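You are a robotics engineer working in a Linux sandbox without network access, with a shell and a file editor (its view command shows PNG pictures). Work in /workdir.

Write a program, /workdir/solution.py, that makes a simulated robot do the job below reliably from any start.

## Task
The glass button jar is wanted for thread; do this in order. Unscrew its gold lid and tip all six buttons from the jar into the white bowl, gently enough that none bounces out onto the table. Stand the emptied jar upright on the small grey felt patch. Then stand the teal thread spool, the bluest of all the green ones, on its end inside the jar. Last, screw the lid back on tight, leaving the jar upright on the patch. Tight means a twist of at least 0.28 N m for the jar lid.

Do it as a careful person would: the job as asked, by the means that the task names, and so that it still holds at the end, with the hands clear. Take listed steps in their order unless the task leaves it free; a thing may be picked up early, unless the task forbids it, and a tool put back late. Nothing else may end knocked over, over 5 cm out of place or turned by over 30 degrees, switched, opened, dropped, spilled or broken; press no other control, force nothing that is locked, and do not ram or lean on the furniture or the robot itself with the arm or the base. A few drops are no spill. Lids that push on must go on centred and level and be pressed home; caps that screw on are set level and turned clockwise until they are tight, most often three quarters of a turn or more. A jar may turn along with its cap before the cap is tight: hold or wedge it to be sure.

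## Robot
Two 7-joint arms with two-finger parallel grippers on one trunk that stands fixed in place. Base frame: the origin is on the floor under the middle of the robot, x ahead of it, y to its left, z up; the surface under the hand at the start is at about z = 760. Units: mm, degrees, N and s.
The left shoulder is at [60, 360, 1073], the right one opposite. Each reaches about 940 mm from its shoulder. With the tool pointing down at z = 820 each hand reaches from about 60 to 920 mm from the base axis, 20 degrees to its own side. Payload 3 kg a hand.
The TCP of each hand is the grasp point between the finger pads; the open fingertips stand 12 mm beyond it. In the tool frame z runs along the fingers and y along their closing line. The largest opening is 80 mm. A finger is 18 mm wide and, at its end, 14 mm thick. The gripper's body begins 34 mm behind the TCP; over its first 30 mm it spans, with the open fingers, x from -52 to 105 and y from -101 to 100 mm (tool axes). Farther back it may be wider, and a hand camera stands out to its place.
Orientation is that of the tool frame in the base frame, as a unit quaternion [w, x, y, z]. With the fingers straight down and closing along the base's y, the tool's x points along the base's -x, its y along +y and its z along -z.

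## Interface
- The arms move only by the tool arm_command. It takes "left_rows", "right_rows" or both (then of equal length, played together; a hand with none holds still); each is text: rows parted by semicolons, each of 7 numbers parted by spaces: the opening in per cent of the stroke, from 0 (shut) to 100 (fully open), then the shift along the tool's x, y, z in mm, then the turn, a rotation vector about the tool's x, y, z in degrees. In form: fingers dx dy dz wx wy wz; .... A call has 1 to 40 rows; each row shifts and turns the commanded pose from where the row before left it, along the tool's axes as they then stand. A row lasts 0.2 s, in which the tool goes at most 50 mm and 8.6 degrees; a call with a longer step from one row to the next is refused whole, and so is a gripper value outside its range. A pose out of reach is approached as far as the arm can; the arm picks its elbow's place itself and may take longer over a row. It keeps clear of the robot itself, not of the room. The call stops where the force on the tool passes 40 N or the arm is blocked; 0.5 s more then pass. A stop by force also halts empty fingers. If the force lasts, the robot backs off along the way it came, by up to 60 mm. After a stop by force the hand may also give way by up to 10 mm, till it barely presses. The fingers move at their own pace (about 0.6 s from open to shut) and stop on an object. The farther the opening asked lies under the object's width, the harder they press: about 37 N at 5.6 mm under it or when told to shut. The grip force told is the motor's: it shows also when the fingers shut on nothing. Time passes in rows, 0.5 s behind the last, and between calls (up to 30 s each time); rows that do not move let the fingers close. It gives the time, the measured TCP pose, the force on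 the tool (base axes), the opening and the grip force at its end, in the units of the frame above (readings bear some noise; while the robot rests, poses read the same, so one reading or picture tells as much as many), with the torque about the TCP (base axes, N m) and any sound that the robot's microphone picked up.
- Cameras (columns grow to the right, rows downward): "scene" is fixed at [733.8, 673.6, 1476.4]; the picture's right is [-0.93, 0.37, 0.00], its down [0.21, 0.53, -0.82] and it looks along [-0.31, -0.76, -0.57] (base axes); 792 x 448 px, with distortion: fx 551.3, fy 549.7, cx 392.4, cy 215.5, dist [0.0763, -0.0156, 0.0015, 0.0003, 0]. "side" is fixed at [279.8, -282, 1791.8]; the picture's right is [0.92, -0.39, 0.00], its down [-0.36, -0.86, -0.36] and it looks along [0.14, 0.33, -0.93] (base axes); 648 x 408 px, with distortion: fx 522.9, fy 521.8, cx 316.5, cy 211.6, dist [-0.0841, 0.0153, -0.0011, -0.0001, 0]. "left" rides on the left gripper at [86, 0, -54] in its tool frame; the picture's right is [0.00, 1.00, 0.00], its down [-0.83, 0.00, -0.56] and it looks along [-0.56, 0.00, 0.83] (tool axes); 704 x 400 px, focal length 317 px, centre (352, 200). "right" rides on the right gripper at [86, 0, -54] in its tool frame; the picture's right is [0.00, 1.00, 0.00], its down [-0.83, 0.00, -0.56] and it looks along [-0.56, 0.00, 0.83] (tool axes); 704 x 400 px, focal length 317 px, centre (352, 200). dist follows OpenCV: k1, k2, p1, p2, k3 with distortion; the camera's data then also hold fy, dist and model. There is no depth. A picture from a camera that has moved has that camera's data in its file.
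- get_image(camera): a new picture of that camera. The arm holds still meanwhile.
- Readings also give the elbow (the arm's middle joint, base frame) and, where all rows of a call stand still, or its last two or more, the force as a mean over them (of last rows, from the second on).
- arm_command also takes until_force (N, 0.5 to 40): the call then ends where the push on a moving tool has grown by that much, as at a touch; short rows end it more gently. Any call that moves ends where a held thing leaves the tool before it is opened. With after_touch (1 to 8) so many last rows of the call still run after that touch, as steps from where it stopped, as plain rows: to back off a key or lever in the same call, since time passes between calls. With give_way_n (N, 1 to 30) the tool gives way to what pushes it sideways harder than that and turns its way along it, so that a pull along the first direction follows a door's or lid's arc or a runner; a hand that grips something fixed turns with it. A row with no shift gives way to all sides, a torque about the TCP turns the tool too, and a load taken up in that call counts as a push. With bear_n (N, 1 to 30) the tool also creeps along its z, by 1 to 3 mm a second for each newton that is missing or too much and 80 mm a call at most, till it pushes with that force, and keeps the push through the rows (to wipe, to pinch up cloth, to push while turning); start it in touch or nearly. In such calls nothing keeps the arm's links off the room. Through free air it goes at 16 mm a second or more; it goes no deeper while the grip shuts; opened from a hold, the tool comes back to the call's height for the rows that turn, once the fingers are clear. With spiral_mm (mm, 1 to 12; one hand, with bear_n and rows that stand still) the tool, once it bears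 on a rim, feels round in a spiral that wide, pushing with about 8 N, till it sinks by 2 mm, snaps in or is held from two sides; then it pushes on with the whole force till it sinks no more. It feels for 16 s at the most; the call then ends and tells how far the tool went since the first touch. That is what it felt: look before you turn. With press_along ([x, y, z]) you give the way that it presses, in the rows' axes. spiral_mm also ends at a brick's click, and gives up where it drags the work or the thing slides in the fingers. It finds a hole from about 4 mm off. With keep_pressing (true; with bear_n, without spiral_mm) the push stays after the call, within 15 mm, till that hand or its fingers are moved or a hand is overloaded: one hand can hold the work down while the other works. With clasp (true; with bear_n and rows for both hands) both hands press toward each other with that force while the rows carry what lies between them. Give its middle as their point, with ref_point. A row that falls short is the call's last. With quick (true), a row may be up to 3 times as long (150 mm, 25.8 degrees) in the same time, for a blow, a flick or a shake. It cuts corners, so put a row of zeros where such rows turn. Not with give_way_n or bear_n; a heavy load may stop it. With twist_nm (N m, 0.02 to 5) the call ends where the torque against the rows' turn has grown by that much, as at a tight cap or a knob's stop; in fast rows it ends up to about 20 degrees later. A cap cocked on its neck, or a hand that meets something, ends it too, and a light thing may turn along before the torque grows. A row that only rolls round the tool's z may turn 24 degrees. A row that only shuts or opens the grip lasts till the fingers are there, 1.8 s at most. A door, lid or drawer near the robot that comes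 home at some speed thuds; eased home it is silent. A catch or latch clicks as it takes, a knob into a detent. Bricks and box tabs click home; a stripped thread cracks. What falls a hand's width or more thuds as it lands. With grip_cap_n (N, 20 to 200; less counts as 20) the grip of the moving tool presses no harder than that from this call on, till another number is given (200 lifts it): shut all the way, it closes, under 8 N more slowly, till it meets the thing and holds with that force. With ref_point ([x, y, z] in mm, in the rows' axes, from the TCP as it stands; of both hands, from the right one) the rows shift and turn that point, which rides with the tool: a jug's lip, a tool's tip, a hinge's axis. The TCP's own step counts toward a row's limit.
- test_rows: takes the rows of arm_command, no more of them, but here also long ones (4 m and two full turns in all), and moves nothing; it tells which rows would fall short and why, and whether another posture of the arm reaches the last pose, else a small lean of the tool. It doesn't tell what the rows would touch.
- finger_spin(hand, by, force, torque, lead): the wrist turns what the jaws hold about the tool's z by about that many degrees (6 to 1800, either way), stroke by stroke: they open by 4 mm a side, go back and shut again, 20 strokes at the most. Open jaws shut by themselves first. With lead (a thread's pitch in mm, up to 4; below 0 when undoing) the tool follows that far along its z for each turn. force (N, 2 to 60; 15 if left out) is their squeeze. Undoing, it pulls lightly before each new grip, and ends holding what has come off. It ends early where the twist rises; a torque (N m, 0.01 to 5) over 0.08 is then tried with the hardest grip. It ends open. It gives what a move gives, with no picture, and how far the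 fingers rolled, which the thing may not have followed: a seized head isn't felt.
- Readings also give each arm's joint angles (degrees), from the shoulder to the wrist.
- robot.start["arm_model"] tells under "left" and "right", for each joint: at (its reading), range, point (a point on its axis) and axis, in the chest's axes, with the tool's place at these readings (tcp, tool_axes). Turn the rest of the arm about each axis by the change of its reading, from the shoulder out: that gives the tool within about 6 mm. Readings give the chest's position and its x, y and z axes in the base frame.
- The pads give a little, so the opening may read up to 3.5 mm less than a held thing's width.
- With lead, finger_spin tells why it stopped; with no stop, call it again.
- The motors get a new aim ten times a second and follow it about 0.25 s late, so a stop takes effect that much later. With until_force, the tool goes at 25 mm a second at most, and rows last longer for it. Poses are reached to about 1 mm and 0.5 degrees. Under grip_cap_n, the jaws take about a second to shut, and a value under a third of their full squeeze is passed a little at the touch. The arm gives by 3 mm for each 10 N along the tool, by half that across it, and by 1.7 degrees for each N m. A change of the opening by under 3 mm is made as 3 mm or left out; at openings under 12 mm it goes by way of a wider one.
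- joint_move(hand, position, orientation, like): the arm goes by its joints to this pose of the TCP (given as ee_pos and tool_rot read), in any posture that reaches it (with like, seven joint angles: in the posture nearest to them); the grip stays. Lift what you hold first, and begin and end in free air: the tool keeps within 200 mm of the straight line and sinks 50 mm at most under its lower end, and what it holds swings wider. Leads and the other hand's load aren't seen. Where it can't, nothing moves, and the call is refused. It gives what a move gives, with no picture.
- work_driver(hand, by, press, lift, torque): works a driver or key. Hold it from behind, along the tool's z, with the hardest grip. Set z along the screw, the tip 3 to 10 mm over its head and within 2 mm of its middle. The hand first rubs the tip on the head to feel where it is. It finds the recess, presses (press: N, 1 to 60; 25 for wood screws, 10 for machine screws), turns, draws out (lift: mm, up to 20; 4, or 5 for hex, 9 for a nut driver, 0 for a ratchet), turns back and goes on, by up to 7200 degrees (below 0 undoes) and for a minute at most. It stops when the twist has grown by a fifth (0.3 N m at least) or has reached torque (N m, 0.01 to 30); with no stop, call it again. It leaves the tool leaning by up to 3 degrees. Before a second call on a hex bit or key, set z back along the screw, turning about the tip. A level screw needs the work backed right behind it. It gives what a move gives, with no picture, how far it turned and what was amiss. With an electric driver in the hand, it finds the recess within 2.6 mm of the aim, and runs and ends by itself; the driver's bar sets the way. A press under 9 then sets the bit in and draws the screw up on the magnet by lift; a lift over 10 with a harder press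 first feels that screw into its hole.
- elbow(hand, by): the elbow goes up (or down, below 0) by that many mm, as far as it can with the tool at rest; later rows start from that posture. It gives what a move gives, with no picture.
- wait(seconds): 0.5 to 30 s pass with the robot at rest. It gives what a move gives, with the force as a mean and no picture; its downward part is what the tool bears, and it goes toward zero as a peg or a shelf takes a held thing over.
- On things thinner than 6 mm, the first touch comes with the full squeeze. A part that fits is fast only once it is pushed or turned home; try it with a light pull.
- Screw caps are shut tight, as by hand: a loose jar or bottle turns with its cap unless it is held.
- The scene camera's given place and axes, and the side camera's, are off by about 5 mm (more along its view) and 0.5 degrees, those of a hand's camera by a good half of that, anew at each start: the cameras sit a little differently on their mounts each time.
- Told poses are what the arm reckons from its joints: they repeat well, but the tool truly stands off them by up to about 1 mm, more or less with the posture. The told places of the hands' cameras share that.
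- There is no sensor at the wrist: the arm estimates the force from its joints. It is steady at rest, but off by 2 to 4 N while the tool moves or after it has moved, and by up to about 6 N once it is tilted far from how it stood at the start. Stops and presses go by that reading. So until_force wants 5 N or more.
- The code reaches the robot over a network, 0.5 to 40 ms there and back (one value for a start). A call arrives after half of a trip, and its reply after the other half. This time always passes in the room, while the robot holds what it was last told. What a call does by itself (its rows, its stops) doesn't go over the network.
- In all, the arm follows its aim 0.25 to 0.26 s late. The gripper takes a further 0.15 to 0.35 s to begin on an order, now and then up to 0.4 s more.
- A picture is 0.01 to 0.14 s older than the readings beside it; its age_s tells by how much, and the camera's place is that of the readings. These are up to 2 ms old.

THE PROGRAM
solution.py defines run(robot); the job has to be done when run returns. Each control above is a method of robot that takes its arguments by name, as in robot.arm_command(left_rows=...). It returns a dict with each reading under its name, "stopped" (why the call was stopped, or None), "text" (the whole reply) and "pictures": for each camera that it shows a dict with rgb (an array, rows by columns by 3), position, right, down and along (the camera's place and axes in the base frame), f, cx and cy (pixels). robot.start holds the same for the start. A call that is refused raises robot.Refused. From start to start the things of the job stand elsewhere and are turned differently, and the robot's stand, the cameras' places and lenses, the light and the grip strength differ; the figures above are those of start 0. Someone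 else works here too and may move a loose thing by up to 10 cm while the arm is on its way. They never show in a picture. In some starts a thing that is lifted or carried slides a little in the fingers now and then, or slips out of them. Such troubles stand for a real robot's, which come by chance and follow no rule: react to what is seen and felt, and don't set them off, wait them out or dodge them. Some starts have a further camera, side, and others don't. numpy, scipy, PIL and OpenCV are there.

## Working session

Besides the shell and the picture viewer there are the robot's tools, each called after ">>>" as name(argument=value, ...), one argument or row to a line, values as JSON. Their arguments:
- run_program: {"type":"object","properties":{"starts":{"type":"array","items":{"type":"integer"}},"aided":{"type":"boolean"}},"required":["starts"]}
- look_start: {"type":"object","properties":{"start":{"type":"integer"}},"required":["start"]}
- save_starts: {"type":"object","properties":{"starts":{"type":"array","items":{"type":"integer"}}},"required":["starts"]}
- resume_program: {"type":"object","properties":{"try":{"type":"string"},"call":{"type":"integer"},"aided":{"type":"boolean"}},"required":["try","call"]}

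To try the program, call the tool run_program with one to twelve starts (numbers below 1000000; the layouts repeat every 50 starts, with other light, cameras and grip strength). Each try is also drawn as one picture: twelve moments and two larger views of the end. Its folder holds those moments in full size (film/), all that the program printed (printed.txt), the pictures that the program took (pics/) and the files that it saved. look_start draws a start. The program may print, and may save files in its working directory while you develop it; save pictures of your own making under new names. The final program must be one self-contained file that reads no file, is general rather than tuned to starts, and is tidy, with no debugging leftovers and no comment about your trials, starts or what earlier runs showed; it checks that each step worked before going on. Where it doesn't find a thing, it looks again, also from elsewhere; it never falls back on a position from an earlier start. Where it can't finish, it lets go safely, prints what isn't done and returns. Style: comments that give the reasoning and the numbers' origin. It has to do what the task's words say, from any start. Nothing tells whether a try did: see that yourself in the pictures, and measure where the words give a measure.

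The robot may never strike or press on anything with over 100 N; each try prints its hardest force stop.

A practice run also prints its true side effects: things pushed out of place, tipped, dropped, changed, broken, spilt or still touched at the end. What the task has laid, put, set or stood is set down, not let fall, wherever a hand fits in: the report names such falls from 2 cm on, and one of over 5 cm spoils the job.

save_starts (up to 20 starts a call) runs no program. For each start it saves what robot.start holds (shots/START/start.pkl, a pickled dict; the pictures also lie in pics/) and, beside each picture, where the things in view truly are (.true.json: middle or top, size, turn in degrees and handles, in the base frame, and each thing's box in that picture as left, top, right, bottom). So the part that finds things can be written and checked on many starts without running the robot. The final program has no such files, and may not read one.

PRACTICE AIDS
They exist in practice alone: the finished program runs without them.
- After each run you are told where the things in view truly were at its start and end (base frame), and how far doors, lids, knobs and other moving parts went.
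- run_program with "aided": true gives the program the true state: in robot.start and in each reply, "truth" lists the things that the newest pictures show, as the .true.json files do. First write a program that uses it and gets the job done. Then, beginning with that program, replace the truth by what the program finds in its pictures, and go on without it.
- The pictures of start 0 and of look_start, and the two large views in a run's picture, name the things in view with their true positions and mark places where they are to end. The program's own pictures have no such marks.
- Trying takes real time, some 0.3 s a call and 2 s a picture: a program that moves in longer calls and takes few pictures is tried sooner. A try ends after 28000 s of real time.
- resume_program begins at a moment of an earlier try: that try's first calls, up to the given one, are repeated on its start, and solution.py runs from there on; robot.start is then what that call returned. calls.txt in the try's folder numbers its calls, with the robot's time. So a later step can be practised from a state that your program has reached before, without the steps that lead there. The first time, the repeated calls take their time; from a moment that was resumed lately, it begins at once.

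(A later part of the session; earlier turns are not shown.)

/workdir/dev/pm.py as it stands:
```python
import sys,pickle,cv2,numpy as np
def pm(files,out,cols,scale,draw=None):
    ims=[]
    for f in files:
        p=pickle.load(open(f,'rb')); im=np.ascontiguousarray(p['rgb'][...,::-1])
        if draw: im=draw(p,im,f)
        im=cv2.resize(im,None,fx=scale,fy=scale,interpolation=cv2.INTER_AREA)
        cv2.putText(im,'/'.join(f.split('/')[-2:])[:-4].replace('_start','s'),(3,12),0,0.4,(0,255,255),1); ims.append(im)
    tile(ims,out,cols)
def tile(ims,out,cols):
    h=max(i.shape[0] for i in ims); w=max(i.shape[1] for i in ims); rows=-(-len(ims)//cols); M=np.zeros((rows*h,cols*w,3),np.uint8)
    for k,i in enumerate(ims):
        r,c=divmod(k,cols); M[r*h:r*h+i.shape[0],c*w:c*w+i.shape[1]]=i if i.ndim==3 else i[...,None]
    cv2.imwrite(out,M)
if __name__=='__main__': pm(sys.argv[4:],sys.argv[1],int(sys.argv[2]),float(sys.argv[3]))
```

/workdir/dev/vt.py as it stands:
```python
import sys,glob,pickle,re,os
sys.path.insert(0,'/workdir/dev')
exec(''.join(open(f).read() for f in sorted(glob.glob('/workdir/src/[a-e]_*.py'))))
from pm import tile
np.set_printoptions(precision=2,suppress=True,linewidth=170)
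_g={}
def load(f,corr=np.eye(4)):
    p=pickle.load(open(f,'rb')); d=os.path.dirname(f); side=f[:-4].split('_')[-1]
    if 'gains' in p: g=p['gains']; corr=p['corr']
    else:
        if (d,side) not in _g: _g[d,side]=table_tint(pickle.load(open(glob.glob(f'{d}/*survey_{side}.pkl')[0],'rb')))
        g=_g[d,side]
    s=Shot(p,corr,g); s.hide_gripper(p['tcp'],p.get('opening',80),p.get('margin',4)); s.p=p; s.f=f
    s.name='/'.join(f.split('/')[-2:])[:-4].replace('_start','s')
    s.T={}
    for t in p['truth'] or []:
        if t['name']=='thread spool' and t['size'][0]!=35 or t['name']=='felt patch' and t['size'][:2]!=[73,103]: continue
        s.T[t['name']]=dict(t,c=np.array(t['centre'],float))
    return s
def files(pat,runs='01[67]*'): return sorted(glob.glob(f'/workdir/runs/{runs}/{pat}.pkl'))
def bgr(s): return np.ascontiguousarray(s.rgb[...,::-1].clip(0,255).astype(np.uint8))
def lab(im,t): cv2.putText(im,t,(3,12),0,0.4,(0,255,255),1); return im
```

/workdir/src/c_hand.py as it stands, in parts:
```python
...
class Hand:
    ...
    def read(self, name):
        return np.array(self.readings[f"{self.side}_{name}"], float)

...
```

```bash
cd /workdir && sed -n 275,330p runs/061_start127/log.txt | cut -c1-200; awk '$1>=128 && $1<=137' runs/061_start127/poses.txt | cut -c1-250; sed -n 128,138p runs/061_start127/calls.txt | cut -c1-200
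```

```text
 142  222.3       fit_outline arr T[627.6  87.4 760. ] z[  0   0 100] [6] 6 -> (T[627.6  87.4 760. ] z[  0   0 100],0.00)  
 142  222.3       find_ring 760.00 [486.6  28.9 861. ] 110 [6] -> None  
 142  222.3       left.rank [60] -> [58]  
 143  224.7       left.try_travel [ 1.2  0.6 -0.1  1.8 -0.8  1.4 -0.7] T[440.9 -47.4 905.6] z[ 42  72 -56] -> True  
 144  224.7       shot 144_see_jar_left.pkl
 144  224.7       fit_outline arr T[428.6 132.9 861. ] z[  0   0 100] [6] 10 -> (T[423.3 132.7 860.6] z[  0   0 100],0.16)  
 144  224.7       find_lid 861.00 [486.6  28.9 861. ] 110 arr [6] -> None  
 144  224.7       fit_outline arr T[428.1 160.9 760. ] z[  0   0 100] [6] 6 -> (T[427.2 159.6 759.9] z[  0   0 100],0.21)  
 144  224.7       find_ring 760.00 [486.6  28.9 861. ] 110 [6] -> None  
 144  224.7       left.rank [60] -> [53]  
 145  226.1       left.try_travel [ 1.3  0.5 -0.1  1.5 -0.7  1.8 -0.8] T[ 398.4 -121.  1052.8] z[ 42  72 -56] -> True  
 146  226.1       shot 146_see_jar_left.pkl
 146  226.1       fit_outline arr T[420.6 158.9 861. ] z[  0   0 100] [6] 10 -> (T[426.4 157.7 860.3] z[  0   0 100],0.27)  
 146  226.1       find_lid 861.00 [486.6  28.9 861. ] 300 arr [6] -> None  
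 146  226.1       fit_outline arr T[ 632.6 -168.6  760. ] z[  0   0 100] [6] 6 -> (T[ 632.7 -169.1  760. ] z[  0   0 100],0.22)  
 146  226.1       find_ring 760.00 [486.6  28.9 861. ] 300 [6] -> None  
 146  226.1       left.rank [60] -> [56]  
 147  228.2       left.try_travel [ 1.2 -0.2 -0.1  2.2 -0.4  1.4 -0.9] T[ 321.4    3.3 1114. ] z[ 22  38 -90] -> True  
 148  228.2       shot 148_see_jar_left.pkl
 148  228.2       find_lid 861.00 [350.  50. 861.] 300 arr [6] -> None  
 148  228.2       fit_outline arr T[415. 217. 760.] z[  0   0 100] [6] 6 -> (T[415.8 216.7 760. ] z[  0   0 100],0.60)  
 148  228.2       find_ring 760.00 [350.  50. 861.] 300 [6] -> T[415.8 216.7 760. ] z[  0   0 100]  
 148  228.2       left.rank [60] -> [58]  
 149  230.1       left.try_travel [ 1.   0.3 -0.2  2.2 -0.5  1.5 -0.5] T[414.4 127.9 905.6] z[  0  83 -56] -> True  
 150  230.1       shot 150_see_jar_left.pkl
 150  230.1       find_lid 861.00 [415.8 216.7 861. ] 110 arr [6] -> None  
 150  230.1       fit_outline arr T[426.3 219.7 760. ] z[  0   0 100] [6] 6 -> (T[432.2 215.9 759.9] z[  0   0 100],0.21)  
 150  230.1       find_ring 760.00 [415.8 216.7 861. ] 110 [6] -> None  
 150  230.1       left.rank [60] -> [53]  
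 151  232.2       left.try_travel [ 0.8 -0.4 -0.1  2.5 -0.5  1.6 -0.7] T[ 348.6  211.7 1091.3] z[  0  66 -75] -> True  
 152  232.2       shot 152_see_jar_left.pkl
 152  232.2       fit_outline arr T[410. 246. 861.] z[  0   0 100] [6] 10 -> (T[408.  253.9 860.5] z[  0   0 100],0.27)  
 152  232.2       find_lid 861.00 [350. 330. 861.] 300 arr [6] -> None  
 152  232.2       fit_outline arr T[194.5 255.5 760. ] z[  0   0 100] [6] 6 -> (T[194.4 255.1 760. ] z[  0   0 100],0.19)  
 152  232.2       find_ring 760.00 [350. 330. 861.] 300 [6] -> None  
 152  232.2       left.rank [60] -> [43]  
 154  235.9       left.try_travel [ 1.2  0.1  0.   1.9 -0.   1.1  0.7] T[ 280.8 -191.6 1107.5] z[   6   -3 -100] -> True  
 155  235.9       shot 155_see_jar_left.pkl
 155  235.9       fit_outline arr T[ 528. -348.  861.] z[  0   0 100] [6] 10 -> (T[ 520.1 -349.5  858. ] z[  0   0 100],0.10)  
 155  235.9       find_lid 861.00 [ 350. -230.  861.] 300 arr [6] -> None  
 155  235.9       fit_outline arr T[ 266.5 -288.   760. ] z[  0   0 100] [6] 6 -> (T[ 266.2 -288.3  759.9] z[  0   0 100],0.91)  
 155  235.9       find_ring 760.00 [ 350. -230.  861.] 300 [6] -> T[ 266.2 -288.3  759.9] z[  0   0 100]  
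 155  235.9       left.rank [60] -> [39]  
 156  237.5       left.try_travel [ 1.1  0.5  0.2  1.7 -0.2  0.9  0.9] T[ 270.6 -292.5  960.2] z[   6   -3 -100] -> True  
 157  237.5       shot 157_see_jar_left.pkl
 157  237.5       find_lid 861.00 [ 266.2 -288.3  861. ] 110 arr [6] -> None  
 157  237.5       fit_outline arr T[ 266.2 -288.3  760. ] z[  0   0 100] [6] 6 -> (T[ 266.4 -287.7  759.9] z[  0   0 100],0.91)  
 157  237.5       find_ring 760.00 [ 266.2 -288.3  861. ] 110 [6] -> T[ 266.4 -287.7  759.9] z[  0   0 100]  
 157  237.5     <see_jar -> None [ 266.4 -287.7  760. ] err [-1.6  1.3] 
 157  237.5     holds [ 266.4 -287.7  760. ] ()
 157  237.5       left.rank ((T[ 300.  500. 1150.] z[-40 -14 -91])) -> ((0.83,0,[[-0.3 -0.6 -0.2  2.4 -0.1  1.8 -0. ]]))  
 157  237.5       right.rank [36] -> ((1.81,10,arr),(2.13,11,arr))  
 157  237.5       left.rank () -> ()  
 157  237.5       left.rank () -> ()  
 157  237.5     <holds -> ([5],[5])  
 157  237.5   <plan_hold -> ([5],[5])  
128 arm_c L [299.9,499.2,1150.0] o78.7 F[-0.1,1.6,1.1] M[-0.23,0.04,0.05] q[-34,-34,5,137,-2,102,-10] R [329.2,-304.8,875.6] o61.4 F[2.7,0.5,0.2] M[-0.01,-0.2,0.0] q[22,8,-9,144,-2,79,-101]
130 arm_c L [300.1,499.2,1150.0] o78.7 F[1.2,1.0,0.5] M[-0.09,0.11,-0.03] q[-34,-34,5,137,-2,102,-10] R [346.8,-331.5,897.2] o59.8 F[2.3,0.7,2.1] M[-0.11,-0.42,0.37] q[9,25,-10,126,10,106,-154]
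131 arm_c L [300.1,499.1,1150.0] o78.7 F[1.7,2.0,0.2] M[-0.26,0.34,-0.04] q[-34,-34,5,137,-2,102,-10] R [356.0,-349.0,926.4] o46.9 F[0.8,1.5,3.3] M[-0.17,-0.63,0.41] q[3,32,-7,118,9,122,-172]
132 arm_c L [300.0,499.3,1149.9] o78.7 F[1.3,1.6,0.0] M[-0.14,0.22,-0.18] q[-34,-34,5,137,-2,102,-10] R [357.1,-350.1,927.1] o46.9 F[1.2,1.2,2.9] M[-0.21,-0.57,0.19] q[3,32,-7,117,9,123,-172]
133 arm_c L [300.0,499.1,1150.0] o78.7 F[1.8,1.5,1.1] M[-0.07,0.19,0.13] q[-34,-34,5,137,-2,102,-10] R [288.1,-230.9,898.7] o46.8 F[5.6,2.3,0.1] M[0.24,-0.24,-0.38] q[51,22,-2,135,-22,103,-10]
135 arm_c L [300.1,499.2,1150.0] o78.7 F[2.2,1.5,0.8] M[-0.07,0.24,0.12] q[-34,-34,5,137,-2,102,-10] R [288.2,-231.0,898.8] o79.8 F[5.1,1.7,1.8] M[0.24,-0.2,-0.44] q[51,22,-2,135,-22,103,-10]
136 joint L [300.2,498.9,1149.9] o78.7 F[1.8,1.9,0.1] M[-0.12,0.31,0.05] q[-34,-34,5,137,-2,102,-10] R [354.9,-354.1,1022.8] o79.8 F[3.2,1.4,0.9] M[-0.02,0.01,-0.07] q[18,-6,-6,136,-14,102,-6]
137 joint L [300.2,498.9,1150.0] o78.7 F[1.6,2.7,0.5] M[-0.29,0.24,-0.11] q[-34,-34,5,137,-2,102,-10] R [299.3,-500.6,1150.3] o79.8 F[0.7,-0.9,2.1] M[0.11,-0.08,0.37] q[-15,-35,-10,137,-7,102,-2]
128 186.3 s arm_command
129 186.3 s get_image
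130 194.9 s arm_command
131 199.2 s arm_command
132 202.3 s arm_command
133 209.8 s arm_command
134 209.8 s get_image
135 211.2 s arm_command
136 212.9 s joint_move
137 214.5 s joint_move
138 217.4 s joint_move
```

```bash
cd /workdir && python3 dev/pm.py /tmp/m.png 2 1 runs/061_start127/12[259]_see_jar_in_hand_right.pkl runs/061_start127/134*.pkl runs/061_start127/140*.pkl; python3 - <<'P'
import pickle,glob
for f in sorted(glob.glob('/workdir/runs/061_start127/1[2-5]*.pkl')):
    d=pickle.load(open(f,'rb'))
    tr=d.get('truth')
    print(f.split('/')[-1],[(t['name'],t.get('middle'),t.get('tilt')) for t in tr if t['name'] in('button jar',)])
P
```

```text
122_see_jar_in_hand_right.pkl [('button jar', None, 0)]
125_see_jar_in_hand_right.pkl [('button jar', None, 4)]
127_see_jar_in_hand_right.pkl [('button jar', None, 57)]
129_see_jar_in_hand_right.pkl [('button jar', None, 89)]
134_see_jar_in_hand_right.pkl [('button jar', None, 34)]
140_see_bowl_left.pkl [('button jar', None, 0)]
142_see_jar_left.pkl [('button jar', None, 0)]
144_see_jar_left.pkl [('button jar', None, 0)]
146_see_jar_left.pkl [('button jar', None, 0)]
148_see_jar_left.pkl [('button jar', None, 0)]
150_see_jar_left.pkl [('button jar', None, 0)]
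152_see_jar_left.pkl [('button jar', None, 0)]
155_see_jar_left.pkl [('button jar', None, 0)]
157_see_jar_left.pkl [('button jar', None, 0)]
```

View /tmp/m.png

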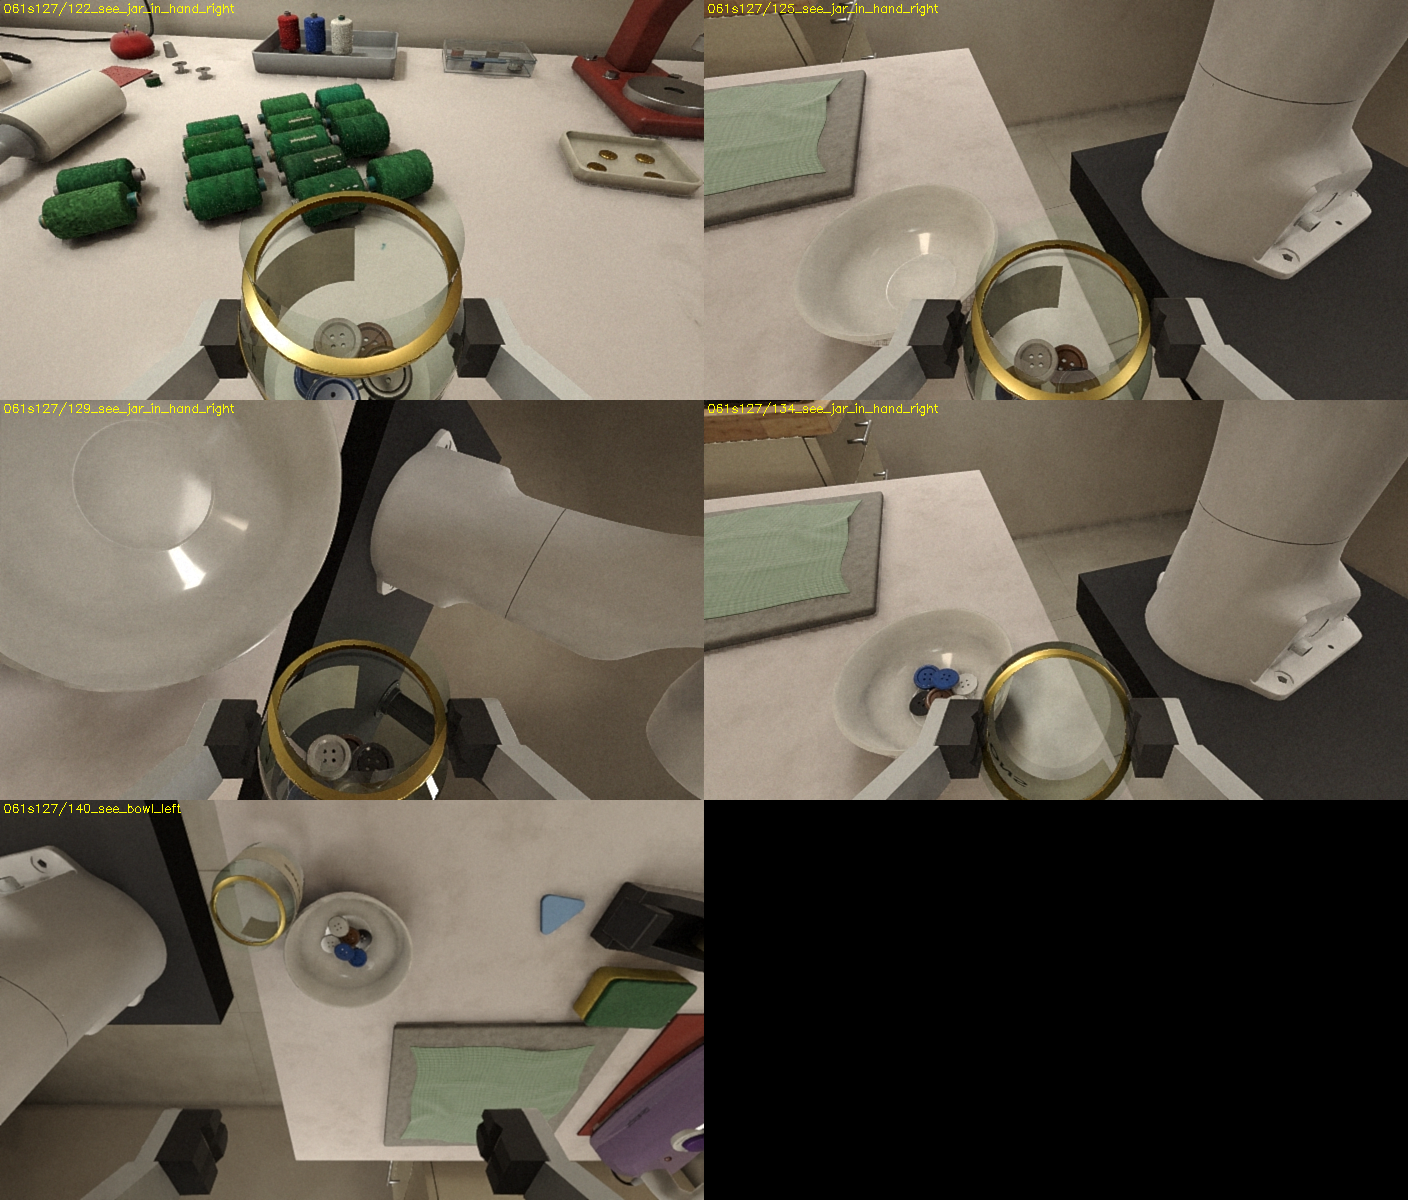

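```bash
cd /workdir && awk '$1>=119 && $1<=128' runs/061_start127/poses.txt | sed 's/.* R /R /' | cut -c1-120; python3 - <<'P'
import pickle,glob,numpy as np,re
exec(open('/workdir/dev/vt.py').read())
rows=[]
for f in sorted(glob.glob('/workdir/runs/0[56]*/*_see_jar_in_hand_*.pkl')):
    d=pickle.load(open(f,'rb'))
    if not rows: print(d.keys(), [t for t in d['truth'] if t['name']=='button jar'])
    rows.append((f,d))
    break
P
```

```text
R [480.7,28.4,812.8] o63.1 F[-1.5,-3.1,1.1] M[0.1,0.16,0.43] q[62,35,-6,132,-131,71,-7]
R [480.7,28.4,812.8] o63.1 F[-1.3,-3.4,1.9] M[0.09,0.32,0.43] q[62,35,-6,132,-131,71,-7]
R [481.2,28.6,834.5] o63.1 F[-1.6,-2.4,-1.1] M[0.03,0.08,0.36] q[62,32,-6,134,-131,70,-9]
R [278.2,-231.4,874.4] o61.4 F[5.1,2.4,-0.2] M[0.11,-0.06,-0.33] q[49,24,0,136,-21,99,-8]
R [306.9,-268.8,872.6] o61.4 F[3.6,1.3,-0.3] M[-0.16,0.06,0.05] q[33,7,-3,147,-13,78,-65]
R [329.2,-304.8,875.6] o61.4 F[2.7,0.5,0.2] M[-0.01,-0.2,0.0] q[22,8,-9,144,-2,79,-101]
dict_keys(['position', 'right', 'down', 'along', 'f', 'cx', 'cy', 'age_s', 'rgb', 'truth', 'tcp', 'other', 'other_opening', 'gains', 'corr', 'opening', 'margin', 'held', 'other_held']) [{'name': 'button jar', 'centre': [299.0, 231.0, 831.0], 'size': [64.0, 64.0, 98.0], 'yaw': 95.0, 'tilt': 0, 'foot_top_z': [782.0, 880.0]}]
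```

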